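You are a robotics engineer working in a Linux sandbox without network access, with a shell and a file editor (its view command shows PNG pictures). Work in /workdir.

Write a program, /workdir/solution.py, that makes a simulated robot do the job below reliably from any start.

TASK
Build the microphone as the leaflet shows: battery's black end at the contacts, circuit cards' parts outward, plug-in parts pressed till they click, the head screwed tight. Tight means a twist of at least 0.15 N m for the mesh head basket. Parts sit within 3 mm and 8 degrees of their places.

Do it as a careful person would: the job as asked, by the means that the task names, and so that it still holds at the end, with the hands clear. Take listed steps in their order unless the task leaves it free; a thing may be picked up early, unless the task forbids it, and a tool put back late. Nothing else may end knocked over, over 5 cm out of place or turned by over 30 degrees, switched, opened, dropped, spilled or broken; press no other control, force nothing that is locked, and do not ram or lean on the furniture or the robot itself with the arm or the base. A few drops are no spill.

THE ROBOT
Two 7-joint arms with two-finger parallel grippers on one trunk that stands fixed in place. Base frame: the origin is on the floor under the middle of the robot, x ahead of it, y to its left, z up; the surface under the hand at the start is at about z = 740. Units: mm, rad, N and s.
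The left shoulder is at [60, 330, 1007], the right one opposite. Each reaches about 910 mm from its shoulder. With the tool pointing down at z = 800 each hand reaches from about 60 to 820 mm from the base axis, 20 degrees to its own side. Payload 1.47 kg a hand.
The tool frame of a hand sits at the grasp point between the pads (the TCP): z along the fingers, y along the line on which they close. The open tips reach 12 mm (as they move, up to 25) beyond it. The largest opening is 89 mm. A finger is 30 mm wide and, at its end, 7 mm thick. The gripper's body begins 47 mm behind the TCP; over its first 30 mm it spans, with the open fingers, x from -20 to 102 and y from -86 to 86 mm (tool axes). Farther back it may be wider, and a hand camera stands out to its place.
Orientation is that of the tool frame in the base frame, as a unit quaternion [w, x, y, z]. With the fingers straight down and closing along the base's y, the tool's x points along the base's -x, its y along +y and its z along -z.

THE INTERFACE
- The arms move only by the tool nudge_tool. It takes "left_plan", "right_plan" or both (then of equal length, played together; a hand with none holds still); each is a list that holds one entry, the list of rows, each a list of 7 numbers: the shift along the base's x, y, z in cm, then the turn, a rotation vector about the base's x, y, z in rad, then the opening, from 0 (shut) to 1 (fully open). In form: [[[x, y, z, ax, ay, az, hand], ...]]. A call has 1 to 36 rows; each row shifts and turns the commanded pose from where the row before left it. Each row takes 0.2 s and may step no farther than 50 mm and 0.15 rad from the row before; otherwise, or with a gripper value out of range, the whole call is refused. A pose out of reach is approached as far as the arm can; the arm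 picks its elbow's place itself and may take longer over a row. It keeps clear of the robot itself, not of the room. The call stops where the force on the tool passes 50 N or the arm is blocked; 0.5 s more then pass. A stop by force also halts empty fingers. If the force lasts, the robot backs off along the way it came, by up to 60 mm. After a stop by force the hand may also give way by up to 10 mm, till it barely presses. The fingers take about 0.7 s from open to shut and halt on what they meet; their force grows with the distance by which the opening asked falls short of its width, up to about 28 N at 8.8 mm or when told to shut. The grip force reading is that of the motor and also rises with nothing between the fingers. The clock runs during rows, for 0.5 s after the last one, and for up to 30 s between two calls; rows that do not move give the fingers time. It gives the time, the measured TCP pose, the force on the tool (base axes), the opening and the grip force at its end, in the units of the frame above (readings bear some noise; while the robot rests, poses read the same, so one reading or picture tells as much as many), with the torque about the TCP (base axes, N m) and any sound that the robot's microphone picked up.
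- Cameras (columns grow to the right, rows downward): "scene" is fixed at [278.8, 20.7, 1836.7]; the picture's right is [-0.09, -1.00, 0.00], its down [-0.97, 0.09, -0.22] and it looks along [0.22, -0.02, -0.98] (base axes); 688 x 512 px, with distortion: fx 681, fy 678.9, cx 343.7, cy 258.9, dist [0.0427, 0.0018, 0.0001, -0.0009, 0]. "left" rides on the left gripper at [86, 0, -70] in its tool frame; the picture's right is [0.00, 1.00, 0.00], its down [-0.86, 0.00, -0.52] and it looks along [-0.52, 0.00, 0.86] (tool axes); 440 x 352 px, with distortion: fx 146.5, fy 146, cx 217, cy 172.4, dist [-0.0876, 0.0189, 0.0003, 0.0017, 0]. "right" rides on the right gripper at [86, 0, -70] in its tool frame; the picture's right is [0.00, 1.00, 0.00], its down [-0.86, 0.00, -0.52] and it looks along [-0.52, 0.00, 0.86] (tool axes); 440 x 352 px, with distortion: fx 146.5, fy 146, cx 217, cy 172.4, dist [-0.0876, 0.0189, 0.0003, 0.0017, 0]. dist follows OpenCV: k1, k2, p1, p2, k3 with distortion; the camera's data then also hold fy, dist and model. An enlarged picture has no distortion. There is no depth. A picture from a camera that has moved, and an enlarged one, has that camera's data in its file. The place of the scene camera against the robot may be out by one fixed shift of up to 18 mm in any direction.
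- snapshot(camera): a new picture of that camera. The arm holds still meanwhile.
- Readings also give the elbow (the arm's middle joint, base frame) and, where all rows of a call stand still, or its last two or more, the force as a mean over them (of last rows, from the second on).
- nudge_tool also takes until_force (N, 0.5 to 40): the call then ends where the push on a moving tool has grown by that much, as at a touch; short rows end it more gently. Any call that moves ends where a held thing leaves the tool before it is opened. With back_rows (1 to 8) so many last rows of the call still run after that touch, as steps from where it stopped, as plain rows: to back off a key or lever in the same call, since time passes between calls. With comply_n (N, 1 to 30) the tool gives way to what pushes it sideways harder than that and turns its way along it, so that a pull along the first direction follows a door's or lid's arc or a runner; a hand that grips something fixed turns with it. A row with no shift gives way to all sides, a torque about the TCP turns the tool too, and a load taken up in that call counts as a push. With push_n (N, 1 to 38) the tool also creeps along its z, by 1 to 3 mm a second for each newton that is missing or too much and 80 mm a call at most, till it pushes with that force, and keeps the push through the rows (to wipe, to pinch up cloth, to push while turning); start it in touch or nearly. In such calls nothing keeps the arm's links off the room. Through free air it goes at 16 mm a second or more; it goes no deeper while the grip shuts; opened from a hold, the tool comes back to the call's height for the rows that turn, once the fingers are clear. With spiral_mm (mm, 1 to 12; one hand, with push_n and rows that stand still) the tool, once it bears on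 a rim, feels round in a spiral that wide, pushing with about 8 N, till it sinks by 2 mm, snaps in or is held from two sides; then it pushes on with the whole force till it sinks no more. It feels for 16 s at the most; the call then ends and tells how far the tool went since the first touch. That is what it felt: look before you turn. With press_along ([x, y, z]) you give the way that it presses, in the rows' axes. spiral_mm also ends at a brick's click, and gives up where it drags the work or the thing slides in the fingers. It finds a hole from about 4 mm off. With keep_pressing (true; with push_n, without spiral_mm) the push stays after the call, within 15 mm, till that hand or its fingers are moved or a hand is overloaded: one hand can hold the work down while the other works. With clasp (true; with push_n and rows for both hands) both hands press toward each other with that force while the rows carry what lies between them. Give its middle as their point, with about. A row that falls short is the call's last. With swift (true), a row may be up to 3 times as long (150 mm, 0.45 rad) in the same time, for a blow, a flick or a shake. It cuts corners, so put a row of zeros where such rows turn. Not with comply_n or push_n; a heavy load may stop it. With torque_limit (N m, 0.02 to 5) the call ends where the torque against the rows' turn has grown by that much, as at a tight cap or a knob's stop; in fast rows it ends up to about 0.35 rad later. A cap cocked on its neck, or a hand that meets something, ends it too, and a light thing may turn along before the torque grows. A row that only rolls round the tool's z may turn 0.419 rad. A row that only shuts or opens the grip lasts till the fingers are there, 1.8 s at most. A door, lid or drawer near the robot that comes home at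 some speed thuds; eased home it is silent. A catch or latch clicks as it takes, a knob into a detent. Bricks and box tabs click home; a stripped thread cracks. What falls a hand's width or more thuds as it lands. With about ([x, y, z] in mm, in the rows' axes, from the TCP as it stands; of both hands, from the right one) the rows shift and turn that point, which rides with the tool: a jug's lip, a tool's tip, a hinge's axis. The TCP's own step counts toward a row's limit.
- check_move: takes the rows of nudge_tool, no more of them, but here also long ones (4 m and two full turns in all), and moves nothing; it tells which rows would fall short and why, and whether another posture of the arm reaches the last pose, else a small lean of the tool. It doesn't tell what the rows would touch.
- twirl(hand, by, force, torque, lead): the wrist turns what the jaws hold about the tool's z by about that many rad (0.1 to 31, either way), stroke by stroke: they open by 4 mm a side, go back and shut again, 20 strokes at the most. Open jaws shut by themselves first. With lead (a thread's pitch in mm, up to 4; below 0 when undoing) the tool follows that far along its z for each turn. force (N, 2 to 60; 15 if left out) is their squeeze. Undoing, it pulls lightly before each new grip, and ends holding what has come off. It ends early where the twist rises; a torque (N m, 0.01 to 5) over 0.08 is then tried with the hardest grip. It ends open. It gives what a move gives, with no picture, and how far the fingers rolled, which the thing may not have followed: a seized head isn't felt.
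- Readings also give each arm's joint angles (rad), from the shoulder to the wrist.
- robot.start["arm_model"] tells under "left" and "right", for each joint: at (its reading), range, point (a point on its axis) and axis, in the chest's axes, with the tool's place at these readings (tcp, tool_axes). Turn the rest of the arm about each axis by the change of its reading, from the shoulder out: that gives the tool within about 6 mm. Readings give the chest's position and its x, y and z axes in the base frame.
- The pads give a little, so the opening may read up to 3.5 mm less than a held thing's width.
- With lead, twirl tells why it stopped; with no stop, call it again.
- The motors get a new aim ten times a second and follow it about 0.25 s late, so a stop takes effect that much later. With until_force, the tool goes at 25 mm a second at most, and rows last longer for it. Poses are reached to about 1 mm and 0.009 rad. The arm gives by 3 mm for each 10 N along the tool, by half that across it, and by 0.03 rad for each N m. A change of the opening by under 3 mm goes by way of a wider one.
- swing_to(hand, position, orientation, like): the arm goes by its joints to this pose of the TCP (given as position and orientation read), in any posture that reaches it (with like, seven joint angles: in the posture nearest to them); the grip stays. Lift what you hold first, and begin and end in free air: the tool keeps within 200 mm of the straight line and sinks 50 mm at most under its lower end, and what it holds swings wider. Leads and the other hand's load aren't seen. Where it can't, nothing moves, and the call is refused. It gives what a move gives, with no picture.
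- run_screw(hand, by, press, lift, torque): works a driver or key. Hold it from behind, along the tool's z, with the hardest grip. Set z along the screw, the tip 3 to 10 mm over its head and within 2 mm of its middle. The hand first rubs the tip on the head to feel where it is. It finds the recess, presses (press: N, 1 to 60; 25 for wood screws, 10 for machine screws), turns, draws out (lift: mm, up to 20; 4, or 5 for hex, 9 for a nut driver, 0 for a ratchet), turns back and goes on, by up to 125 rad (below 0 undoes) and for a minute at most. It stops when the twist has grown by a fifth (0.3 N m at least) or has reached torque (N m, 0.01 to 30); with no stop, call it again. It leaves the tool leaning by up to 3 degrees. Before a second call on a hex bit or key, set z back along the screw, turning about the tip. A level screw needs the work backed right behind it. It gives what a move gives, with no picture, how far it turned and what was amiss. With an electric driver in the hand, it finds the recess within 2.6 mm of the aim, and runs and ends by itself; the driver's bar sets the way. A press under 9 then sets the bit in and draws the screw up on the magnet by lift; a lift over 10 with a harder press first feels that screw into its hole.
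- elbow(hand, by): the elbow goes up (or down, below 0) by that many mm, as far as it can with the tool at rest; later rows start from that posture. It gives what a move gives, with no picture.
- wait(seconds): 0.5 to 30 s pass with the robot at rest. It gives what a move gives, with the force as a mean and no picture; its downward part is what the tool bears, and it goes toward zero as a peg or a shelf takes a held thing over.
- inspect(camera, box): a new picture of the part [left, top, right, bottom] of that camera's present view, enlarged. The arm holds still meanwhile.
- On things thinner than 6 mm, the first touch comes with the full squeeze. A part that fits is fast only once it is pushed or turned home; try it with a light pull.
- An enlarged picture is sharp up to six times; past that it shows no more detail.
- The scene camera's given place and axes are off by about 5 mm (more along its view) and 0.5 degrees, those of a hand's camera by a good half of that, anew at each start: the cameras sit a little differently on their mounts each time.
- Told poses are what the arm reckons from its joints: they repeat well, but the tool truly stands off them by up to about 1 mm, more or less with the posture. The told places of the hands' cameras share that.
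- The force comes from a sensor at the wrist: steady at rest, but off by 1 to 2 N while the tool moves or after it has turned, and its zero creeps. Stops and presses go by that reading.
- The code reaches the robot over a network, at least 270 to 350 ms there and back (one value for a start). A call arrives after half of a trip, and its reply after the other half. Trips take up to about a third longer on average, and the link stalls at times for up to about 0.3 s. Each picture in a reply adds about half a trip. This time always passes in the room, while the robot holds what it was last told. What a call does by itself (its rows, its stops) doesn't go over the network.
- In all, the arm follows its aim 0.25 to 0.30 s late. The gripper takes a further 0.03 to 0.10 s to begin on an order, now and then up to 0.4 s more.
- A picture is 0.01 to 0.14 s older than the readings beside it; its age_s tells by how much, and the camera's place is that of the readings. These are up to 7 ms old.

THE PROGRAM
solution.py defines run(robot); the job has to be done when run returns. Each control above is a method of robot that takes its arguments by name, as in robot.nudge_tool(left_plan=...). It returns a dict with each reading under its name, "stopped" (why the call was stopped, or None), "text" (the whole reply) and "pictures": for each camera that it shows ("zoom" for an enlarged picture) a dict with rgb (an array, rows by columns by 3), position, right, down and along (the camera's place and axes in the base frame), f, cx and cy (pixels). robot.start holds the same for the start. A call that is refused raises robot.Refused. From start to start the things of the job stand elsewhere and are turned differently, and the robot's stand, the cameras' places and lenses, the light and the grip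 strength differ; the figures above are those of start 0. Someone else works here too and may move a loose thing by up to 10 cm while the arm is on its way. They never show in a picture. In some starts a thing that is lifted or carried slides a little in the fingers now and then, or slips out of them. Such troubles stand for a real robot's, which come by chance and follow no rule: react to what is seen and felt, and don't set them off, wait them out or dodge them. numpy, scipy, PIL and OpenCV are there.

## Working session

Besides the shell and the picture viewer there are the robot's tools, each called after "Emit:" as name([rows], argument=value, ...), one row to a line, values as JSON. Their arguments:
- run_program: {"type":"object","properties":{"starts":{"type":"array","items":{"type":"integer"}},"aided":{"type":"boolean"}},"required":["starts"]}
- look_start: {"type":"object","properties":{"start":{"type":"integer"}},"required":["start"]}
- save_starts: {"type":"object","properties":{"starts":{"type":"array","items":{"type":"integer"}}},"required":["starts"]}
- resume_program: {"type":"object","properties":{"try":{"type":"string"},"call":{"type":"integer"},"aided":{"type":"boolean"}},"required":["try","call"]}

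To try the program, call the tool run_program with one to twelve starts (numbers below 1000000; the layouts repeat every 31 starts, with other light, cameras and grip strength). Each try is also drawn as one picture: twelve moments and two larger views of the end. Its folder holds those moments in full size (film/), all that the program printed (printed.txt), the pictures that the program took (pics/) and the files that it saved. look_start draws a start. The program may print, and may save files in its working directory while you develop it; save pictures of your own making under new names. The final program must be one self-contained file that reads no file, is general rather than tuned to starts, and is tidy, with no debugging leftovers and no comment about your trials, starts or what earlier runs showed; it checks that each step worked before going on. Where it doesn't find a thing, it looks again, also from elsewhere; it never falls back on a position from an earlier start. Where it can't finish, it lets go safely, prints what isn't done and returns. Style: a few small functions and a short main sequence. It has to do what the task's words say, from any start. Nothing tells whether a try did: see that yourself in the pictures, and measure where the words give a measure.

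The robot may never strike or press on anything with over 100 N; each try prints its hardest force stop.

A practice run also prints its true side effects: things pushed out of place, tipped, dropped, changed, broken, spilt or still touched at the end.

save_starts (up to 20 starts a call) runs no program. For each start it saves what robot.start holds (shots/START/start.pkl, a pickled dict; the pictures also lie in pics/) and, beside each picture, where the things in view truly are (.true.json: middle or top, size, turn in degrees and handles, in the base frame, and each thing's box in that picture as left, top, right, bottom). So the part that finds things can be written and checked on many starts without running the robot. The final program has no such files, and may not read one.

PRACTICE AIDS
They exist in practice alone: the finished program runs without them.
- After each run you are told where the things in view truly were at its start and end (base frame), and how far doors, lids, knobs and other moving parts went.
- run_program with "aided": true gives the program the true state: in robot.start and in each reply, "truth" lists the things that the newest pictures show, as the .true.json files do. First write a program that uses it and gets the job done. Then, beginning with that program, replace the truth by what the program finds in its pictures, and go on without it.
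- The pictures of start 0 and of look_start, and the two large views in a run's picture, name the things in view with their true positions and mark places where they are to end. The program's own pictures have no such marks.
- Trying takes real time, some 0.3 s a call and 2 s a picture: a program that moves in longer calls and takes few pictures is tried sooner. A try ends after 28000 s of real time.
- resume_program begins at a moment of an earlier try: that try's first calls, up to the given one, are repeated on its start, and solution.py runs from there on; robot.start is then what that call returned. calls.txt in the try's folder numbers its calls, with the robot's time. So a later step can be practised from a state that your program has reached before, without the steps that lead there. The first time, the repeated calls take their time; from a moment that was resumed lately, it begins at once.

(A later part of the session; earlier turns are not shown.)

```bash
cd /workdir; cat src/e_arm.py src/f_hand.py
```

```text
# ---------------------------------------------------------------- the arms

DOWN = pose(rotation=np.diag([-1.0, 1.0, -1.0]))
CAMERA = pose((86.2, 0, -70), np.array([[0, 1, 0], [-0.856, 0, -0.517], [-0.517, 0, 0.856]]).T)
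WIDE = 88.8


def tip(opening):
    """How far the finger tips reach beyond the grasp point."""
    return np.sqrt(55 ** 2 - (opening / 2 - 8.5) ** 2) - 30


def balls(xs, ys, zs, radius):
    return [(*centre, radius) for centre in itertools.product(xs, ys, zs)]


def finger_balls(opening):
    """The fingers and their links as rows of centre and radius, in the tool's frame."""
    half, end = opening / 2, tip(opening)
    knuckle = np.array([np.interp(opening, (0, 53, WIDE), v) for v in ((52, 70, 81), (-45, -52, -67))])
    rows = balls(np.linspace(-13, 13, 7), [half + 3.2], end - np.array([3.2, 9]), 3.2)
    rows += balls((-13, 13), [half + 3.2], end - np.linspace(14, 37, 6), 3.2)
    rows += balls([0], [half + 6.5], end - np.linspace(15, 35, 4), 6.5)
    rows += balls((-7, 7), [half + 12], [end - 46], 8)
    for share in (0.33, 0.66, 1):
        y, z = (1 - share) * np.array([half + 12, end - 46]) + share * knuckle
        rows.append((0, y, z, 9))
    return np.vstack([rows, np.array(rows) * [1, -1, 1, 1]])


BODY_BALLS = np.array(balls((-12, 3, 19), np.linspace(-41, 41, 6), [-59], 13) + balls([3], (-26, 0, 26), (-80, -105), 31)
                      + balls([0], (-15, 15), [-135], 39) + balls([0], [0], (-170, -200, -230), 40)
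                      + balls([-44], [0], (-92, -110), 22) + [(91, 0, -82, 26), (65, 0, -106, 14)])


def hand_balls(opening):
    return np.vstack([finger_balls(opening), BODY_BALLS])


def cloud(spheres):
    """Points all round these balls."""
    ways = unit(np.array(list(itertools.product((-1, 0, 1), repeat=3))))
    return np.unique((spheres[:, None, :3] + spheres[:, None, 3:] * ways).reshape(-1, 3), axis=0)


@functools.cache
def hand_shape(opening):
    """What of a hand shows in its own camera."""
    half, end = opening / 2, tip(opening)
    pads = [box(34, 8.5, end - 42, end + 1, y=side * (half + 3.4)) for side in (-1, 1)]
    ribs = [box(30, 30, -50, end - 35, y=side * (half + 16)) for side in (-1, 1)]
    ribs += [box(18, 9, end - 42, end - 7, y=side * (half + 10)) for side in (-1, 1)]
    return Shape(*[Piece("black", corners) for corners in pads + ribs + [box(56, 108, -70, -46, x=4)]])


def finger_shape(opening):
    """The pads and their plates, true to size."""
    def plate(width, radius, y0, y1, z0, z1):
        ends = [wheel(2 * radius, y0, y1, z1 - radius, side * (width / 2 - radius)) for side in (-1, 1)]
        return np.vstack([*ends, box(width, abs(y1 - y0), z0, z0 + 1, y=(y0 + y1) / 2)])

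    half, end = opening / 2, tip(opening)
    return Shape(*[Piece("black", corners) for side in (-1, 1) for corners in (
        plate(29, 1.2, side * half, side * (half + 2), end - 37.9, end - 0.75),
        plate(31.8, 3, side * (half + 2), side * (half + 6.9), end - 39, end))])


class Linkage:
    """An arm's joints."""
    EASY = np.array([0, 0.2, 0, 1.7, 0, 1.1, 0])

    def __init__(self, model, chest):
        self.at, self.axes = np.array(model["at"]), unit(np.array(model["axis"]))
        self.points = np.array(model["point"]) + chest
        self.tool = pose(np.array(model["tcp"]) + chest, Rotation.from_matrix(np.array(model["tool_axes"]).T).as_matrix())
        self.low, self.high = np.array(model["range"]).T + [[0.14], [-0.14]]
        self.low[3], self.low[6], self.high[6] = 0.68, self.low[6] + 0.22, self.high[6] - 0.22
        self.shoulder = self.points[0]

    def forward(self, q):
        """For rows of joint angles: the tool's poses, and the joints' points and axes."""
        T, points, axes = np.tile(np.eye(4), (len(q), 1, 1)), [], []
        for point, axis, change in zip(self.points, self.axes, (q - self.at).T):
            points.append(T[:, :3, :3] @ point + T[:, :3, 3])
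            axes.append(T[:, :3, :3] @ axis)
            step = np.tile(np.eye(4), (len(q), 1, 1))
            step[:, :3, :3] = Rotation.from_rotvec(change[:, None] * axis).as_matrix()
            step[:, :3, 3] = point - step[:, :3, :3] @ point
            T = T @ step
        return T @ self.tool, np.stack(points, axis=1), np.stack(axes, axis=1)

    def solve(self, goals, near=None):
        """Easy joint angles for these poses, sought from the given ones if any, and which of them get there."""
        goals = np.asarray(goals)
        if near is None:
            out = goals[:, :3, 3] - 200 * goals[:, :3, 2] - self.shoulder
            q = np.tile(self.EASY, (len(goals), 1))
            q[:, 0] = np.arctan2(out[:, 1], out[:, 0]) * self.axes[0, 2]
        else:
            q = np.broadcast_to(near, (len(goals), 7)).copy()
        for count in range(45):
            T, points, axes = self.forward(q)
            twist = Rotation.from_matrix(goals[:, :3, :3] @ T[:, :3, :3].transpose(0, 2, 1)).as_rotvec()
            error = np.c_[(goals[:, :3, 3] - T[:, :3, 3]) / 300, twist]
            J = np.concatenate([np.cross(axes, T[:, None, :3, 3] - points) / 300, axes], axis=2).transpose(0, 2, 1)
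            if near is None and count == 0:
                q[:, 6] += np.sum(twist * axes[:, 6], axis=1)
                continue
            ease = -0.3 * q * [0, 0, 1, 0, 0.3, 0, 0] * (count <= 25)
            J = J * np.where(((q <= self.low) | (q >= self.high)) & (count % 3 > 0), 0.05, 1)[:, None]
            rest = (error - (J @ ease[..., None])[..., 0])[..., None]
            step = ease + (J.transpose(0, 2, 1) @ np.linalg.solve(J @ J.transpose(0, 2, 1) + 0.002 * np.eye(6), rest))[..., 0]
            q += step * np.minimum(1, 0.5 / np.abs(step).max(axis=1, initial=1e-9))[:, None]
            if near is None and count < 25:
                q[:, 6] = (q[:, 6] + np.pi) % (2 * np.pi) - np.pi
            q = np.clip(q, self.low, self.high)
            if norm(error).max() < 1e-3 and np.abs(step).max() < 0.01:
                break
        return q, norm(error) < 0.004

    def strain(self, q):
        """How near to their limits these postures are: 0 when easy, about 1 at a limit."""
        gap = np.minimum(q - self.low, self.high - q)
        return (np.clip(1 - gap / 0.45, 0, 1) ** 2).sum(axis=-1)

    def link_balls(self, points):
        """Balls along the forearm and wrist, for rows of joint points."""
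        elbow, wrist = points[:, 3], points[:, 5]
        centres = np.stack([wrist + share * (elbow - wrist) for share in (0, 0.15, 0.3, 0.5, 0.7, 1)], axis=1)
        return np.concatenate([centres, np.full((*centres.shape[:2], 1), 66.0)], axis=2)


# Shifts in the tool's frame for a second look, the best first.
ASIDE = [(-80, 0, -10), (-75, 0, -45), (-40, 55, -20), (-40, -55, -20), (-60, 0, -80), (0, 60, -30), (0, -60, -30),
         (50, 0, -30), (0, 0, -60)]


class Space:
    """The room above a floor that some things, given by points on them, leave free."""

    def __init__(self, points, floor):
        self.tree, self.floor = cKDTree(points), floor

    def plus(self, points):
        return Space(np.vstack([self.tree.data, points]), self.floor)

    def above(self, spheres):
        """The least gap between each set of balls and the mat or table."""
        centres, radii = spheres[..., :3], spheres[..., 3]
        return (centres[..., 2] - radii - self.floor.height(centres, radii + 1)).min(axis=-1)

    def beside(self, spheres, enough=25.0):
        """The least gap between each set of balls and the things, up to enough."""
        centres, radii = spheres[..., :3], spheres[..., 3]
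        gaps = np.empty(radii.shape)
        for group in (radii < 10, radii >= 10):
            if group.any():
                reach = radii[group].max() + enough
                gaps[group] = self.tree.query(centres[group], distance_upper_bound=reach)[0] - radii[group]
        return np.minimum(gaps.min(axis=-1), enough)

    def gap(self, spheres, enough=25.0):
        return np.minimum(self.above(spheres), self.beside(spheres, enough))


def carried(poses, spheres):
    """The balls, given in the tool's frame, at each of the tool's poses."""
    poses = np.asarray(poses)
    centres = np.einsum("nij,kj->nki", poses[:, :3, :3], spheres[:, :3]) + poses[:, None, :3, 3]
    return np.concatenate([centres, np.broadcast_to(spheres[:, 3:], (*centres.shape[:2], 1))], axis=2)


def between(A, B, step):
    """Poses on the straight way from A to B, at most step mm and 0.1 rad apart."""
    change = difference(A, B)
    count = int(np.ceil(max(norm(change[:3]) / step, norm(change[3:]) / 0.1, 1e-6)))
    return [nudged(A, change * k / count) for k in range(1, count + 1)]


def lens_matrix(f, centre):
    return np.array([[f, 0, centre[0]], [0, f, centre[1]], [0, 0, 1]])


def camera_pose(picture):
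    axes = np.c_[picture["right"], picture["down"], picture["along"]]
    return pose(picture["position"], Rotation.from_matrix(axes).as_matrix())


class Hand:
    """One arm with its gripper and camera."""

    def __init__(self, robot, name):
        self.robot, self.name = robot, name
        self.side = 1 if name == "left" else -1
        self.arm = Linkage(robot.start["arm_model"][name], np.array(robot.start["chest position"]))
        self.lens = robot.start["pictures"][name]
        self.mount = CAMERA
        self.other = self.load = self.grasp = self.width = self.white = None
        self.asked, self.heard, self.failed_at, self.misses = WIDE, "", [], 0
        self.note(robot.start)
        self.aim = self.pose

    def note(self, reply):
        w, *xyz = reply[self.name + "_orientation"]
        self.pose = pose(reply[self.name + "_position"], Rotation.from_quat([*xyz, w]).as_matrix())
        self.joints = np.array(reply[self.name + "_joint angles"])
        self.opening = reply[self.name + "_opening"]
        self.force = np.array(reply[self.name + "_wrist_force"])
        self.torque = np.array(reply[self.name + "_wrist_torque"])
        self.stopped = reply.get("stopped") or ""
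        self.heard += str(reply.get("heard") or "")
        if self.load:
            self.load.pose = self.pose @ self.grasp
        self.reply = reply #DEV

    def glide(self, poses, **options):
        """Moves through these poses; tells whether the last one was reached without a stop."""
        for first in range(0, len(poses), 36):
            chunk, rows = poses[first:first + 36], []
            for A, B in zip([self.aim, *chunk], chunk):
                change = difference(A, B)
                rows.append([*map(float, change[:3] / 10), *map(float, change[3:]), float(self.asked / WIDE)])
            self.note(self.robot.nudge_tool(**{self.name + "_plan": [rows]}, **options))
            miss = difference(self.pose, chunk[-1])
            self.aim = self.pose if self.stopped or norm(miss[:3]) > 2 or norm(miss[3:]) > 0.02 else chunk[-1]
            if self.load and ("left the tool" in self.stopped or self.opening < self.width - 6):
                part, self.load = self.load, None
                part.pose = None
                raise Setback("the %s slipped out of the fingers" % part.kind)
            if self.stopped or norm(miss[:3]) > 8 or norm(miss[3:]) > 0.06:
                log('   short', miss, self.joints) if not self.stopped else 0 #DEV
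                return False
        return True

    def line(self, goal, step=25.0, **options):
        return self.glide(between(self.aim, goal, step), **options)

    def arrive(self, goal, point, way):
        """Comes to goal from 8 mm back along way, so that this point of the tool is off by little across it."""
        offset = np.zeros(3)
        for _ in range(4):
            if not self.glide(between(self.aim, shifted(goal, offset - 8 * way), 12) + [shifted(goal, offset)]):
                raise Setback("the %s hand did not get to its place: %s" % (self.name, self.stopped))
            miss = place(goal, point) - place(self.pose, point)
            miss -= way * (miss @ way)
            log('   arrive miss', miss) #DEV
            if norm(miss) < 0.35:
                break
            offset += miss

    @property
    def clicked(self):
        """Whether a part was last heard to snap in rather than to pop out."""
        return self.heard.rfind("snap") > self.heard.rfind("pop")

    def push(self, force, **options):
        """Presses straight down."""
        self.glide([self.aim] * 8, push_n=float(force), press_along=[0, 0, -1], **options)
        log('   push', force, options, self.force) #DEV
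        self.aim = self.pose

    def grip(self, opening):
        self.asked = float(np.clip(opening, 0, WIDE))
        self.glide([self.aim])

    def balls(self):
        """The hand with what it holds."""
        points = place(self.grasp, self.load.shape.skin[::5, :3]) if self.load else np.zeros((0, 3))
        return np.vstack([hand_balls(self.opening), np.c_[points, np.zeros(len(points))]])

    def bulk(self):
        """Points round the whole arm as it stands, with its hand and its load."""
        points = self.arm.forward(self.joints[None])[1]
        upper_arm = [(*self.arm.shoulder, 150), (*points[0, [0, 3]].mean(axis=0), 80)]
        return cloud(np.vstack([carried([self.pose], self.balls())[0], self.arm.link_balls(points)[0], upper_arm]))

    def gaps(self, space, q):
        """How much room the arm and its load have in each of these postures."""
        poses, points, _ = self.arm.forward(q)
        spheres = np.concatenate([carried(poses, self.balls()), self.arm.link_balls(points)], axis=1)
        return np.minimum(norm(poses[:, :2, 3] - self.arm.shoulder[:2]) - 150, space.gap(spheres))

    def way_out(self, space, q):
        """The posture near q from which the hand can rise most freely."""
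        T = self.arm.forward(q[None])[0][0]
        ways = [-T[:3, 2]] + [turn(Z, yaw)[:3, 0] + 0.2 * Z for yaw in range(0, 360, 45)]
        shifts = np.array([np.zeros(3)] + [distance * way for distance in (30, 65, 110) for way in ways])
        exits, _ = self.arm.solve([shifted(T, shift) for shift in shifts], q)
        tops, _ = self.arm.solve([shifted(T, shift + 150 * Z) for shift in shifts], exits)
        gaps = [self.gaps(space, np.vstack([np.linspace(q, a, 8)[1:], np.linspace(a, b, 10)])).min() for a, b in zip(exits, tops)]
        return exits[np.argmax(np.minimum(gaps, 15) - 0.03 * norm(shifts))]

    def ways(self, space, ends):
        """Ways in joint space between two postures, as rows of joint angles; the likeliest first."""
        poses = self.arm.forward(ends)[0]
        low = space.above(carried(poses, self.balls()))
        wanted = np.maximum(min(0.6 * norm(poses[0, :3, 3] - poses[1, :3, 3]) - 40, 70 if self.load else 110) - low, 0)

        @functools.cache
        def foot(end, sidestep):
            return self.way_out(space, ends[end]) if sidestep else ends[end]

        @functools.cache
        def raised(end, sidestep, lift):
            T = self.arm.forward(foot(end, sidestep)[None])[0][0]
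            inward = unit((self.arm.shoulder - T[:3, 3]) * [1, 1, 0])
            goals = [shifted(T, lift * (Z + share * inward)) for share in (0, 0.3, 0.6, 1)]
            options, ok = self.arm.solve(goals, foot(end, sidestep))
            return [foot(end, sidestep), options[ok.argmax()]]

        lifts = sorted(itertools.product((0, 50, 110, 180, 260), repeat=2), key=lambda pair: np.abs(pair - wanted).sum())
        for detour, sidestep, (first, last) in itertools.product((False, True), (False, True), lifts):
            stops = [ends[0], *raised(0, sidestep, first), *raised(1, sidestep, last)[::-1], ends[1]]
            if detour:
                stops.insert(3, np.r_[(stops[2][0] + stops[3][0]) / 2, -0.4, 0, 2.0, 0, 1.5, (stops[2][6] + stops[3][6]) / 2])
            yield np.vstack([np.linspace(a, b, int(np.abs((b - a) / [1, 1, 1, 1, 2, 2, 3]).max() / 0.015) + 2)
                             for a, b in zip(stops, stops[1:])])

    def route(self, space, goal):
        """A way to the posture goal with ample room, or else the least cramped one that will do."""
        ends = np.array([self.arm.solve([self.pose], self.joints)[0][0], goal])
        end_gaps, end_places, options = self.gaps(space, ends), self.arm.forward(ends)[0][:, :3, 3], []
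        for way in self.ways(space, ends):
            from_ends = norm(self.arm.forward(way)[0][:, None, :3, 3] - end_places)
            least = np.minimum(5, (end_gaps - 3 + 0.03 * from_ends).min(axis=1))
            if np.all(self.gaps(space, way[::5]) >= least[::5]):
                gaps = self.gaps(space, way)
                lack = (np.minimum(18, (np.minimum(end_gaps, 18) - 3 + 0.15 * from_ends).min(axis=1)) - gaps).max()
                if lack <= 0:
                    return way
                options += [(lack + len(way) / 30, way)] * bool(np.all(gaps >= least))
        if not options:
            raise Setback("no free way for the %s hand" % self.name)
        log('   cramped route', min(o[0] for o in options)) #DEV
        return min(options, key=lambda option: option[0])[1]

    def rows_along(self, space, way, goal):
        """Poses along a way in joint space, from the present aim to goal; the less room, the slower."""
        poses = self.arm.forward(way)[0]
        start, end = difference(poses[0], self.aim), difference(poses[-1], goal)
        poses = [nudged(T, start + share * (end - start)) for T, share in zip(poses, np.linspace(0, 1, len(way)))]
        speeds = np.clip(self.gaps(space, way) / 25, 0.4, 1) ** 2 * (0.75 if self.load else 1.0)
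        cost = [max(norm(change[:3]) / 42, norm(change[3:]) / 0.13, np.abs(b - a).max() / 0.16) / speed
                for change, a, b, speed in zip(map(difference, poses, poses[1:]), way, way[1:], speeds)]
        spent = np.r_[0, np.cumsum(cost)]
        marks = np.interp(np.linspace(0, spent[-1], int(spent[-1]) + 2)[1:], spent, np.arange(len(way)))
        return [nudged(poses[k], (mark - k) * difference(poses[k], poses[k + 1]))
                for mark, k in zip(marks, np.minimum(marks.astype(int), len(way) - 2))]

    def travel(self, space, goal, like=None):
        """Goes round the things to the pose goal, in an easy posture or in one like this."""
        (joints,), (reached,) = self.arm.solve([goal], like)
        space = space.plus(self.other.bulk())
        for _ in range(3 * reached):
            done = self.glide(self.rows_along(space, self.route(space, joints), goal))
            log('   went', done, self.joints, 'wrist off' if np.abs(self.joints - joints)[4:].max() > 0.8 else '') #DEV
            if done:
                return
            if self.stopped:
                break
        raise Setback("the %s hand did not get through: %s" % (self.name, self.stopped or "out of reach"))

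    def swing(self, goal):
        """Goes by the joints to the pose goal, through free air."""
        x, y, z, w = Rotation.from_matrix(goal[:3, :3]).as_quat()
        self.note(self.robot.swing_to(hand=self.name, position=goal[:3, 3].tolist(), orientation=[w, x, y, z],
                                      like=self.arm.solve([goal])[0][0].tolist()))
        self.aim = self.pose

    def pixels(self, points):
        """Where points show in the camera's plain picture."""
        local, (k1, k2, *_) = place(inverse(self.pose @ self.mount), points), self.lens["dist"]
        flat = local[..., :2] / np.maximum(local[..., 2:], 1.0)
        off = np.minimum(np.sum(flat ** 2, axis=-1, keepdims=True), 3)
        return np.array([self.lens["cx"], self.lens["cy"]]) + self.lens["f"] * flat * (1 + k1 * off + k2 * off ** 2)

    def zoom(self, middle, half):
        """The enlarged view of a box of the plain picture."""
        size = np.array(self.lens["rgb"].shape[1::-1])
        half = np.minimum(half * size / size[1], size / 2)
        middle = np.clip(middle, half, size - half)
        corners = [int(round(v)) for v in (*(middle - half), *(middle + half))]
        picture = self.robot.inspect(camera=self.name, box=corners)["pictures"]["zoom"]
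        self.pose = pose(self.pose[:3, 3], camera_pose(picture)[:3, :3] @ CAMERA[:3, :3].T)
        view = View(picture["rgb"], self.pose @ self.mount, picture["f"], (picture["cx"], picture["cy"]), self.pose,
                    self.opening)
        if self.load:
            view.blockers.append((self.load.shape, self.pose @ self.grasp))
        return view

    def view(self, points, margin=10.0):
        """An enlarged view that shows these points."""
        uv = self.pixels(np.vstack([points + margin * way for way in (X, -X, Y, -Y)]))
        low, high = uv.min(axis=0), uv.max(axis=0)
        return self.zoom((low + high) / 2, max(29.0, *((high - low) / [2.5, 2])))

    def two_views(self, space, stand, *point_sets):
        """Views of each set of points, first from beside a stand and then from the stand itself."""
        options = np.array([stand.pose @ pose(shift) for shift in ASIDE] + [stand.pose])
        postures, ok = self.arm.solve(options, stand.joints)
        spheres = np.vstack([self.balls(), finger_balls(stand.opening)])
        free = np.flatnonzero(ok[:-1] & (space.gap(carried(options[:-1], spheres)) > 14))
        views = []
        for k in (*free[:1], -1):
            self.travel(space, options[k], postures[k])
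            if not self.load and self.asked != stand.opening:
                self.grip(stand.opening)
            views.append([self.view(points) for points in point_sets])
        return list(zip(*views))

    def overview(self, low, high):
        """The table between two corners (x, y) as seen from here, pieced together from enlarged views."""
        eye, scale = (self.pose @ self.mount)[:3, 3], 1.6
        camera, f = pose(eye, -np.array([Y, X, Z])), scale * (eye[2] - TABLE)
        centre, size = scale * (high - eye[:2])[::-1], (scale * (high - low)).astype(int)[::-1]

        def laid(view):
            warp = lens_matrix(f, centre) @ camera[:3, :3].T @ view.camera[:3, :3]
            warp = warp @ np.linalg.inv(lens_matrix(view.f, view.centre))
            whole = cv2.warpPerspective(np.ones(view.rgb.shape[:2], np.float32), warp, size) > 0.999
            return cv2.warpPerspective(view.rgb, warp, size).astype(np.float32), whole

        uv = self.pixels(np.array([(x, y, TABLE) for x, y in itertools.product(*np.linspace(low, high, 30).T)]))
        uv = np.clip(uv, 0, self.lens["rgb"].shape[1::-1])
        span = np.ptp(uv, axis=0)
        counts = np.ceil(span / [80, 63]).astype(int)
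        plain = self.zoom(np.zeros(2), np.inf)
        wide, _ = laid(plain)
        canvas = wide.copy()
        for cell in itertools.product(*map(range, counts)):
            middle = uv.min(axis=0) + (np.array(cell) + 0.5) * span / counts
            if np.any(np.all(np.abs(uv - middle) < span / counts / 2, axis=1)):
                tile, whole = laid(self.zoom(middle, 35.0))
                lit = whole & (wide[..., 1] > 0.8 * np.median(wide[whole, 1]))
                canvas[whole] = tile[whole] * np.median((wide[lit] + 1) / (tile[lit] + 1))
        view = View(np.minimum(canvas, 255).astype(np.uint8), camera, f, centre, self.pose, self.opening)
        view.blockers = plain.blockers
        return view
```

```bash
cd /workdir; cat src/g_plan.py src/h_bench.py
```

```text
# ---------------------------------------------------------------- choosing a grip

# Grips that differ only in where the pads lie: the tool's poses in the part's frame, how poorly
# each holds, and the part's width there.
Grips = namedtuple("Grips", "poses costs width")
# A place for the tool, with the arm's joints and the fingers' opening there.
Stand = namedtuple("Stand", "pose joints opening")
Plan = namedtuple("Plan", "cost hand grip width stand")


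def likenesses(kind):
    """The turns that leave a part as it is."""
    count = PARTS[kind].turns or 24
    turns = [turn(Z, 360 * k / count) for k in range(count)]
    if kind in REVERSIBLE:
        turns += [T @ pose(2 * SHAPES[kind].centre) @ turn(X, 180) for T in turns]
    return np.array(turns)


def nearest_likeness(kind, T, reference):
    """The pose that looks like T and is turned least from reference."""
    options = T @ likenesses(kind)
    T = options[np.einsum("nij,ij->n", options[:, :3, :3], reference[:3, :3]).argmax()]
    return T if PARTS[kind].turns else T @ turn(Z, heading(T[:3, :3].T @ reference[:3, 0]))


def pad_cost(patch, forward, aside, end, weight, middle):
    """How poorly a pad holds this patch when it points forward and its end lies there; the weight acts at middle."""
    inward = np.c_[(end - patch) @ forward, 16 - np.abs((patch - end) @ aside), 36 - (end - patch) @ forward].min(axis=1)
    held = patch[inward > 0]
    if len(held) < 2 or inward.max() < 2.9:
        return np.inf
    spread = np.sqrt(held.var(axis=0).sum()) + 1
    lever = norm(held.mean(axis=0) - middle)
    off_middle = (held.mean(axis=0) - end) @ aside
    return (2.5 / spread) ** 2 + (5.5 / inward.max()) ** 2 + weight * lever / spread / 5 + (off_middle / 12) ** 2


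@functools.cache
def grips(kind):
    """The ways to hold a part, by pinch and lean of the tool."""
    part, tree, found = PARTS[kind], cKDTree(SHAPES[kind].points), []
    for pinch, lean in itertools.product(part.pinches, range(-165, 181, 15)):
        patch = np.array(list(itertools.product(*[np.linspace(a, b, int((b - a) / 1.5) + 1) for a, b in pinch[2:]])))
        forward, aside = turn(X, lean)[1:3, 1:3] @ [0, -1], turn(X, lean)[1:3, 1]
        spheres, span = hand_balls(pinch.width + 0.8), max(8, np.ptp(patch @ aside) / 2 - 6)
        ends = [((patch @ forward).min() + depth) * forward + ((patch @ aside).mean() + offset) * aside
                for depth in (3, 4, 5, 6, 7.5, 9, 12, 16, 22, 30, 38, 46) for offset in np.linspace(-span, span, 5)]
        middle = place(inverse(pinch.frame), part.middle * Z)[1:]
        costs = np.array([pad_cost(patch, forward, aside, end, part.weight, middle) for end in ends])
        spots = np.array([pinch.frame @ pose((0, *(end - tip(pinch.width) * forward))) for end in ends])[costs < 8]
        for side in (1, -1) if part.turns == 1 else (1,):
            poses = spots @ (turn(X, lean) @ turn(Z, 90 * side) @ DOWN)
            gaps = tree.query(carried(poses, spheres)[..., :3], distance_upper_bound=50)[0] - spheres[:, 3]
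            fine = (gaps.min(axis=1) > -0.2) & (gaps[:, -len(BODY_BALLS):].min(axis=1) > 6)
            if fine.any():
                from_foot = (norm(place_all(poses, tip(pinch.width) * Z)) / 105) ** 3
                found.append(Grips(poses[fine], (costs[costs < 8] + from_foot + 0.25 * slopes(poses) ** 2)[fine], pinch.width))
    return found


def corner_grips():
    """Grips on a card's faces that leave the other corner of its top free."""
    poses = [turn(Z, flip) @ pose((4.5, 0, 53 + lean / 8)) @ turn(Y, lean) @ pose((16, 0, tip(2))) @ turn(Z, roll) @ DOWN
             for flip, lean, roll in itertools.product((0, 180), (0, 20, 40, 60, 75), (0, 180))]
    return [Grips(T[None], np.ones(1), 2) for T in poses]


def slopes(poses):
    """How far the tool leans from straight down, in rad."""
    return np.arccos(np.clip(-poses[:, 2, 2], -1, 1))


def room_costs(space, poses, width, opening, slack=0.0):
    """How cramped a hand is at each of these poses, shut and open, and on its way back from there."""
    fingers = carried(poses, np.vstack([finger_balls(width), finger_balls(opening)]))
    body = carried(poses, BODY_BALLS)
    costs, low = np.full(len(poses), np.inf), space.above(fingers)
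    clear = (low > 0.3 - slack) & (space.above(body) > 8 - 2 * slack)
    if clear.any():
        back = np.c_[-poses[clear, :3, 2], np.zeros(clear.sum())][:, None]
        near = np.minimum(space.beside(fingers[clear], 6), space.beside(fingers[clear, 1::2] + 25 * back, 6))
        wide = np.min([space.beside(body[clear] + way, 20) for way in (0, 50 * back, 100 * back, [0, 0, 45, 0])], axis=0)
        cost = 2 * (1 - near / 6) ** 2 + 2 * (1 - wide / 20) ** 2 + 2 * np.clip(1 - low[clear] / 3, 0, 1) ** 2
        costs[clear] = np.where((near > 0.3 - slack) & (wide > 5 - 2 * slack), cost, np.inf)
    return costs


def reach_costs(hand, space, poses, lift, back=0.0):
    """How strained the arm is at each of these poses and when raised and drawn back from there; and its joints."""
    costs, joints = np.full(len(poses), np.inf), np.zeros((len(poses), 7))
    tried = np.flatnonzero((norm(place_all(poses, -150 * Z) - hand.arm.shoulder) < 800) & (slopes(poses) < 1.85))
    tried = tried[space.gap(carried(poses[tried] @ pose(-15 * Z), BODY_BALLS[::3]), 1) > -10]
    if len(tried):
        joints[tried], ok = hand.arm.solve(poses[tried])
        tried = tried[ok]
    if len(tried):
        raised, ok = hand.arm.solve(pose(lift * Z) @ poses[tried] @ pose(-back * Z), joints[tried])
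        links = hand.arm.link_balls(hand.arm.forward(joints[tried])[1])
        gap = np.minimum(space.gap(links), norm(links[..., :3] - hand.other.arm.shoulder).min(axis=1) - 250)
        strain = hand.arm.strain(joints[tried]) + hand.arm.strain(raised) / 2
        across = (np.maximum(-hand.side * poses[tried, 1, 3], 0) / 350) ** 2
        costs[tried] = np.where(ok & (gap > 5), strain + across + 1 - gap / 25 + 0.4 * slopes(poses[tried]) ** 2, np.inf)
    for T in hand.failed_at:
        costs += 3 * ((norm(poses[:, :3, 3] - T[:3, 3]) < 60) & (np.einsum("nij,ij->n", poses[:, :3, :3], T[:3, :3]) > 2.8))
    return costs, joints


def place_all(poses, point):
    return poses[:, :3, :3] @ point + poses[:, :3, 3]


class Site:
    """Where a hand is to take or put a part: the poses that the part may have there, and the room round it."""

    def __init__(self, space, poses, lift, back, openings, costs=0.0):
        self.space, self.poses, self.retreat, self.openings = space, np.asarray(poses), (lift, back), openings
        self.costs, self.slack = costs, 0.0

    def reach(self, hand, families):
        """For each family of grips (row) and pose of the part (column) the cost of reaching there."""
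        middles = np.array([family.poses[family.costs.argmin()] for family in families])
        costs, _ = reach_costs(hand, self.space, (self.poses[None] @ middles[:, None]).reshape(-1, 4, 4), *self.retreat)
        return costs.reshape(len(families), -1) + self.costs

    def room(self, family, reach):
        """For each grip of a family the least cost here, and the tool's pose and the opening for it."""
        order = np.argsort(reach)[:np.isfinite(reach).sum()]
        openings = [min(family.width + extra, WIDE) for extra in self.openings]
        for columns in np.array_split(order, -(-len(order) // 8))[:12]:
            poses = self.poses[columns][None] @ family.poses[:, None]
            costs = np.stack([room_costs(self.space, poses.reshape(-1, 4, 4), family.width, opening, self.slack)
                              .reshape(poses.shape[:2]) + reach[columns] + 0.7 * k for k, opening in enumerate(openings)], axis=2)
            if np.isfinite(costs).any():
                break
        column, opening = np.unravel_index(costs.reshape(len(poses), -1).argmin(axis=1), costs.shape[1:])
        return costs.min(axis=(1, 2)), poses[np.arange(len(poses)), column], np.array(openings)[opening]

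    def stand(self, hand, T, opening):
        reach, joints = reach_costs(hand, self.space, T[None], *self.retreat)
        return Stand(T, joints[0], opening) if np.isfinite(reach[0]) else None


def reachable(hand, families, sites):
    """The families with which this hand reaches all sites, each with its costs of reaching them."""
    entries = [(family,) for family in families]
    for site in sites:
        rows = site.reach(hand, [entry[0] for entry in entries]) if entries else []
        entries = [(*entry, row) for entry, row in zip(entries, rows) if np.isfinite(row).any()]
    return entries


def best_plan(hands, families, *sites):
    """The hand and grip that serve these sites best, with its stand at the first; None if there is none."""
    ranked = [(family.costs.min() + sum(row.min() for row in rows), hand, family, rows)
              for hand in hands for family, *rows in reachable(hand, families, sites)]
    best, enough = None, np.inf
    for bound, hand, family, rows in sorted(ranked, key=lambda entry: entry[0]):
        if bound >= enough:
            break
        totals, rooms = family.costs, []
        for site, row in zip(sites, rows):
            if np.isfinite(totals).any():
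                rooms.append(site.room(family, row))
                totals = totals + rooms[-1][0]
        for k in np.argsort(totals)[:3]:
            if totals[k] < (best.cost if best else np.inf):
                stands = [site.stand(hand, poses[k], openings[k]) for site, (_, poses, openings) in zip(sites, rooms)]
                if all(stands):
                    best = Plan(totals[k], hand, family.poses[k], family.width, stands[0])
                    enough = bound + 0.4 * (best.cost - bound) - 0.1
    return best


def onward_costs(hands, families, here, there):
    """For each pose of the site here, about what it costs to bring the part from it to the site there."""
    best = np.full(len(here.poses), np.inf)
    for hand in hands:
        for family, second, first in reachable(hand, families, (there, here)):
            costs, columns = family.costs + there.room(family, second)[0], np.flatnonzero(np.isfinite(first))
            poses = (here.poses[columns][None] @ family.poses[np.isfinite(costs), None]).reshape(-1, 4, 4)
            low = here.space.above(carried(poses, hand_balls(family.width))).reshape(-1, len(columns))
            costs = np.where(low > 0.5, costs[np.isfinite(costs), None] + 2 * np.clip(1 - low / 3, 0, 1) ** 2, np.inf)
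            best[columns] = np.minimum(best[columns], first[columns] + costs.min(axis=0, initial=np.inf))
    return best


def all_plans(hand, families, site):
    """The best plan of each family with which this hand serves a site."""
    return list(filter(None, [best_plan([hand], [family], site) for family, _ in reachable(hand, families, [site])]))


def meeting(space, *plans):
    """The easiest place in the air for two hands to hold one part: its cost, and the plans with their stands there."""
    poses = np.array([pose((x, y, 970)) @ turn(Z, yaw)
                      for x, y, yaw in itertools.product((420, 520), (-70, 70), range(0, 360, 15))])
    costs, joints = zip(*[reach_costs(plan.hand, space, poses @ plan.grip, 0, 70) for plan in plans])
    links = [plan.hand.arm.link_balls(plan.hand.arm.forward(q)[1]) for plan, q in zip(plans, joints)]
    bodies = [carried(poses @ plan.grip, BODY_BALLS) for plan in plans]
    gaps = np.min([(norm(a[:, :, None, :3] - b[:, None, :, :3]) - a[:, :, None, 3] - b[:, None, :, 3]).min(axis=(1, 2))
                   for a, b in (links, (links[0], bodies[1]), (links[1], bodies[0]))], axis=0)
    costs = np.where(gaps > 40, sum(costs) + 60 / gaps, np.inf)
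    k = costs.argmin()
    return costs[k], [plan._replace(stand=Stand(poses[k] @ plan.grip, q[k], plan.width + 10)) for plan, q in zip(plans, joints)]


def best_pass(space, givings, takings):
    """The best way to pass a part between two such plans: the first with its whole cost, and both as they meet."""
    pairs = []
    for giving in givings:
        beside = Space(place(giving.grip, cloud(hand_balls(giving.width + 4))), Floor(pose(-1000 * Z)))
        pairs += [(giving.cost + taking.cost + room_costs(beside, taking.grip[None], taking.width, taking.width + 10, -3.5)[0],
                   giving, taking) for taking in takings]
    options = []
    for cost, giving, taking in sorted(pairs, key=lambda pair: pair[0])[:8]:
        extra, met = meeting(space, giving, taking)
        options += [(giving._replace(cost=cost + extra), met)] * bool(np.isfinite(cost + extra))
    return min(options, key=lambda option: option[0].cost, default=(None, None))


def wobble(kind, T):
    """How easily a part that rests at T, on a floor at height 0, tips over."""
    corners = place(T, SHAPES[kind].corners)
    _, footprint, _ = cv2.minAreaRect(corners[corners[:, 2] < 1.5, :2].astype(np.float32))
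    return (place(T, PARTS[kind].middle * Z)[2] / (min(footprint) + 1)) ** 2


# ---------------------------------------------------------------- keeping track of the bench

STATIONS = [(460, 240), (540, 420), (380, 170), (580, 220)]  # where the hands look from, each on its side


def station_pose(hand, number):
    x, y = STATIONS[number % len(STATIONS)]
    return pose((x, y * hand.side, 1200)) @ turn(Y, -15) @ turn(Z, 180) @ DOWN


def overview(hand):
    ys = sorted([-140 * hand.side, 690 * hand.side])
    view = hand.overview(np.array([225, ys[0]]), np.array([970, ys[1]]))
    dumpview(view, 'over_%s_%d' % (hand.name, CALLS[0])) #DEV
    return view


class Bench:
    """The hands, and what is known of the things on the table."""

    def __init__(self, robot):
        self.hands = [Hand(robot, name) for name in ("left", "right")]
        self.hands[1].other, self.hands[0].other = self.hands
        self.base, self.holders, self.leaflet = Thing("base"), Thing("holders"), Thing("leaflet")
        self.loose = [Thing(step.kind) for step in STEPS]
        self.in_holders = {}
        for kind, T in HELD:
            self.in_holders[next(part for part in self.loose if part.kind == kind and part not in self.in_holders)] = T
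        self.parked, self.uncalibrated, self.surveys, self.stale = set(), [], 0, True
        self.setbacks = (Setback, robot.Refused)

    @property
    def mat(self):
        return self.holders.pose

    @property
    def floor(self):
        return Floor(self.mat, self.base.pose)

    def things(self, *without):
        """All that stands on the table in a known place."""
        without = [*without, *[hand.load for hand in self.hands]]
        return [thing for thing in (self.base, self.holders, self.leaflet, *self.loose)
                if thing.pose is not None and thing not in without]

    def space(self, *without, headroom=0.0):
        """The room that all other things leave free; headroom keeps the arms over things that are not known yet."""
        points = np.vstack([place(thing.pose, thing.shape.points) for thing in self.things(*without)])
        return Space(points, Floor(shifted(self.mat, headroom * Z)))

    def others(self, *without):
        return [(thing.shape, thing.pose) for thing in self.things(*without)]

    def park(self, hand, space=None):
        if hand not in self.parked:
            hand.travel(space or self.space(), pose((190, 620 * hand.side, 1130)) @ turn(Z, 180 + 65 * hand.side) @ DOWN)
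            self.parked.add(hand)

    def use(self, hand, space=None):
        """Takes the other hand out of this one's way."""
        self.park(hand.other, space)
        self.parked.discard(hand)
        return hand

    def sights(self, hand_views, point, *without):
        """Sights in which all things but these are struck out."""
        sights = [Sight(view, hand.white, point, self.base.pose) for hand, view in hand_views]
        for sight, thing in itertools.product(sights, self.things(*without)):
            sight.cover(thing.shape.pieces[thing is self.base:], thing.pose)
        return sights

    def find_base(self, hand_views):
        """Finds the desk base anew in overviews."""
        plain = Thing("base")
        sights = [Sight(view, hand.white, self.mat[:3, 3]) for hand, view in hand_views]
        for sight in sights:
            sight.keep_to_table()
            sight.cover(self.leaflet.shape.pieces, self.leaflet.pose)
        find_parts([plain], sights, Floor(self.mat))
        log('base found', plain.quality, shortpose(plain.pose)) #DEV
        if plain.quality < 0.4:
            raise Setback("the desk base is not to be seen")
        self.base.pose = plain.pose

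    def first_look(self):
        """Finds the mat, the leaflet and the desk base from high above."""
        for number in range(len(STATIONS)):
            try:
                for hand in self.hands:
                    hand.swing(station_pose(hand, number))
                hand_views = [(hand, overview(hand)) for hand in self.hands]
                for hand, view in hand_views:
                    hand.white = mat_tint(view)
                sights = [Sight(view, hand.white, view.eye * [1, 1, 0] + TABLE * Z) for hand, view in hand_views]
                self.set_mat(find_mat(sights))
                self.leaflet.pose = find_leaflet(sights, self.mat)
                self.find_base(hand_views)
                return hand_views
            except self.setbacks as setback:
                print(setback)
        raise Setback("the kit is not to be seen")

    def set_mat(self, T):
        self.holders.pose = T
        for part, place_on_mat in self.in_holders.items():
            part.pose = T @ place_on_mat

    def calibrate(self, hand, first_view):
        """Finds how the hand's camera sits, from the fingers and from views of the desk base or the holders."""
        space = self.space(headroom=112)
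        self.use(hand, space)
        target, middle = self.base, place(self.base.pose, TOP * Z)
        if norm((middle - hand.arm.shoulder)[:2]) > 700:
            target, middle = self.holders, place(self.mat, (-290 * hand.side * np.sign(-self.mat[1, 0]), 50, 10))
        out, views = heading(middle - hand.arm.shoulder), [first_view]
        for yaw, rise in ((90, 58), (180, 75), (270, 58)):
            level = turn(Z, out + yaw * hand.side) @ DOWN
            eye = middle + (np.cos(np.radians(rise)) * level[:3, 0] / np.sin(np.radians(rise)) + Z) * (980 - middle[2])
            tools = [turn(turn(Z, out)[:3, 1], -lean) @ level for lean in (rise // 5, 25, 40)]
            tools = np.array([shifted(T, eye - place(T, CAMERA[:3, 3])) for T in tools])
            postures, ok = hand.arm.solve(tools)
            for k in np.flatnonzero(ok & (space.gap(carried(tools, hand.balls())) > 10))[:1]:
                hand.travel(space, tools[k], postures[k])
                views.append(hand.view(middle[None], 125))
                dumpview(views[-1], 'calib_%d' % CALLS[0]) #DEV
        T, correction = fit_mount(target.shape, target.pose, views, finger_shape(hand.opening))
        hand.mount = nudged(hand.mount, correction)
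        log('calib', hand.name, target.kind, len(views), shortpose(T), correction * [1, 1, 1, 57, 57, 57]) #DEV
        if target is self.base:
            self.base.pose = T
        self.park(hand, space)

    def survey(self):
        """Looks the whole bench over, each time from other places, and finds the loose parts."""
        self.surveys += 1
        for hand in sorted(self.hands, key=lambda hand: hand in self.parked):
            self.parked.discard(hand)
            hand.travel(self.space(headroom=112), station_pose(hand, self.surveys - 1))
            if not hand.load and hand.asked != WIDE:
                hand.grip(WIDE)
        self.read_overviews([(hand, overview(hand)) for hand in self.hands])
        self.stale = False

    def read_overviews(self, hand_views):
        views, level = [view for _, view in hand_views], trust((5, 5, 0.01), (0.002, 0.002, 1))
        self.set_mat(fit(MAT_WITH_HOLDERS, self.mat, views, level, self.others(self.holders), 4.0))
        self.leaflet.pose = fit_leaflet(self.leaflet.pose, self.sights(hand_views, self.mat[:3, 3], self.leaflet, *self.loose))
        fits = [(fit(self.base.shape, self.base.pose, [view], level, reach=4.0), view) for view in views]
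        share = max(support(self.base.shape, T, [view])[0] for T, view in fits)
        log('survey base %.2f' % share, 'mat', shortpose(self.mat)) #DEV
        if share < 0.45:
            self.find_base(hand_views)
        parts = [part for part in self.loose if part not in (*self.in_holders, *[hand.load for hand in self.hands])]
        sights = self.sights(hand_views, self.mat[:3, 3], *parts)
        for sight in sights:
            sight.keep_to_table()
        find_parts(parts, sights, self.floor)
        log('survey', ' '.join('%s %.2f%s' % (p.kind, p.quality, offtruth(p)) for p in parts)) #DEV

    def examine(self, hand, part, views):
        """Finds a part exactly in close views."""
        near = [thing for thing in self.things(part) if thing in self.loose
                and norm(thing.centre - part.centre) < thing.shape.radius + part.shape.radius + 25]
        for thing in near:
            thing.pose = fit(thing.shape, thing.pose, views, trust(1.5, 2), self.others(thing), 2.0)
        sights, others = self.sights([(hand, view) for view in views], part.centre, part), self.others(part)
        if part in self.in_holders:
            poses = [fit(part.shape, part.pose, views, trust((3, 3, 0.7), (2, 2, 1)), others, 4.0)]
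        else:
            poses = [rest_fit(part.kind, part.pose, views, self.floor, others)]
            poses += search(part.kind, part.centre, sights, self.floor, others, 5 if part.shape.radius > 20 else 8)
        guesses = [judge(part.shape, T, sights, others) for T in poses]
        best = max(guesses, key=lambda guess: guess.score)
        log('examine', part.kind, ['%.0f/%.2f' % (g.score, g.quality) for g in guesses], shortpose(best.pose), difference(part.pose, nearest_likeness(part.kind, best.pose, part.pose), part.shape.centre) * [1, 1, 1, 57, 57, 57]) #DEV
        for v in views: dumpview(v, 'exam_%d_%d' % (CALLS[0], views.index(v)), kind=part.kind, T=best.pose, T0=part.pose, white=hand.white, mat=self.mat, base=self.base.pose, things=[(t.kind, t.pose) for t in self.things(part)]) #DEV
        if best.quality < 0.2 and support(part.shape, best.pose, views, others)[0] < 0.45:
            self.lose(part)
            raise Setback("the %s is not where it was seen" % part.kind)
        part.pose, part.examined = nearest_likeness(part.kind, best.pose, part.pose), True

    def refit_base(self, wide_views, close_views):
        """Finds the desk base exactly, most of all where the close views show it."""
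        shape, others = self.base.shape, self.others(self.base)
        T = fit(shape, self.base.pose, wide_views, trust((4, 4, 0.7), (0.15, 0.15, 2)), others, 4.0)
        share = support(shape, T, wide_views, others)[0]
        log('refit base', share, difference(self.base.pose, T) * [1, 1, 1, 57, 57, 57]) #DEV
        if share < 0.35:
            self.stale = True
            raise Setback("the desk base is not where it was seen")
        self.base.pose = fit(shape, T, close_views, trust((0.6, 0.6, 0.4), (0.03, 0.03, 0.1)), others, 1.0)
        log('    local', support(shape, self.base.pose, close_views, others), difference(T, self.base.pose)[:3], shortpose(self.base.pose)) #DEV
        for v in close_views: dumpview(v, 'site_%d_%d' % (CALLS[0], close_views.index(v)), T=self.base.pose, blockers=[b[1] for b in v.blockers], built=BUILT[:]) #DEV

    def lose(self, part):
        part.not_at.append(part.centre)
        part.pose = None
        self.in_holders.pop(part, None)

    def free_spots(self, part):
        """Places on the mat with room for a part, the handiest first."""
        points = np.array([(x, y, 0) for x, y in grid(MAT[0] / 2, 15)])
        points = place(self.mat, points[np.all(np.abs(points[:, :2]) < MAT[:2] / 2 - part.shape.radius - 5, axis=1)])
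        room = self.space(part).tree.query(points + 10 * Z)[0] - part.shape.radius
        far = np.max([norm(points - hand.arm.shoulder * [1, 1, 0] - points * Z) for hand in self.hands], axis=0)
        costs = 4 * np.clip(1 - room / 70, 0, None) ** 2 + ((far - 560) / 130) ** 2
        return distinct(part.shape, [pose(points[k]) for k in np.argsort(costs) if room[k] > -part.shape.radius / 2], 90, 1, 4)

    def build_in(self, part, seat):
        BUILT.append((part.kind, seat)) #DEV
        self.loose.remove(part)
        self.base.shape = Shape(*self.base.shape.pieces, *[piece.moved(seat) for piece in part.shape.pieces])
        for hand in self.hands:
            hand.failed_at.clear()
```

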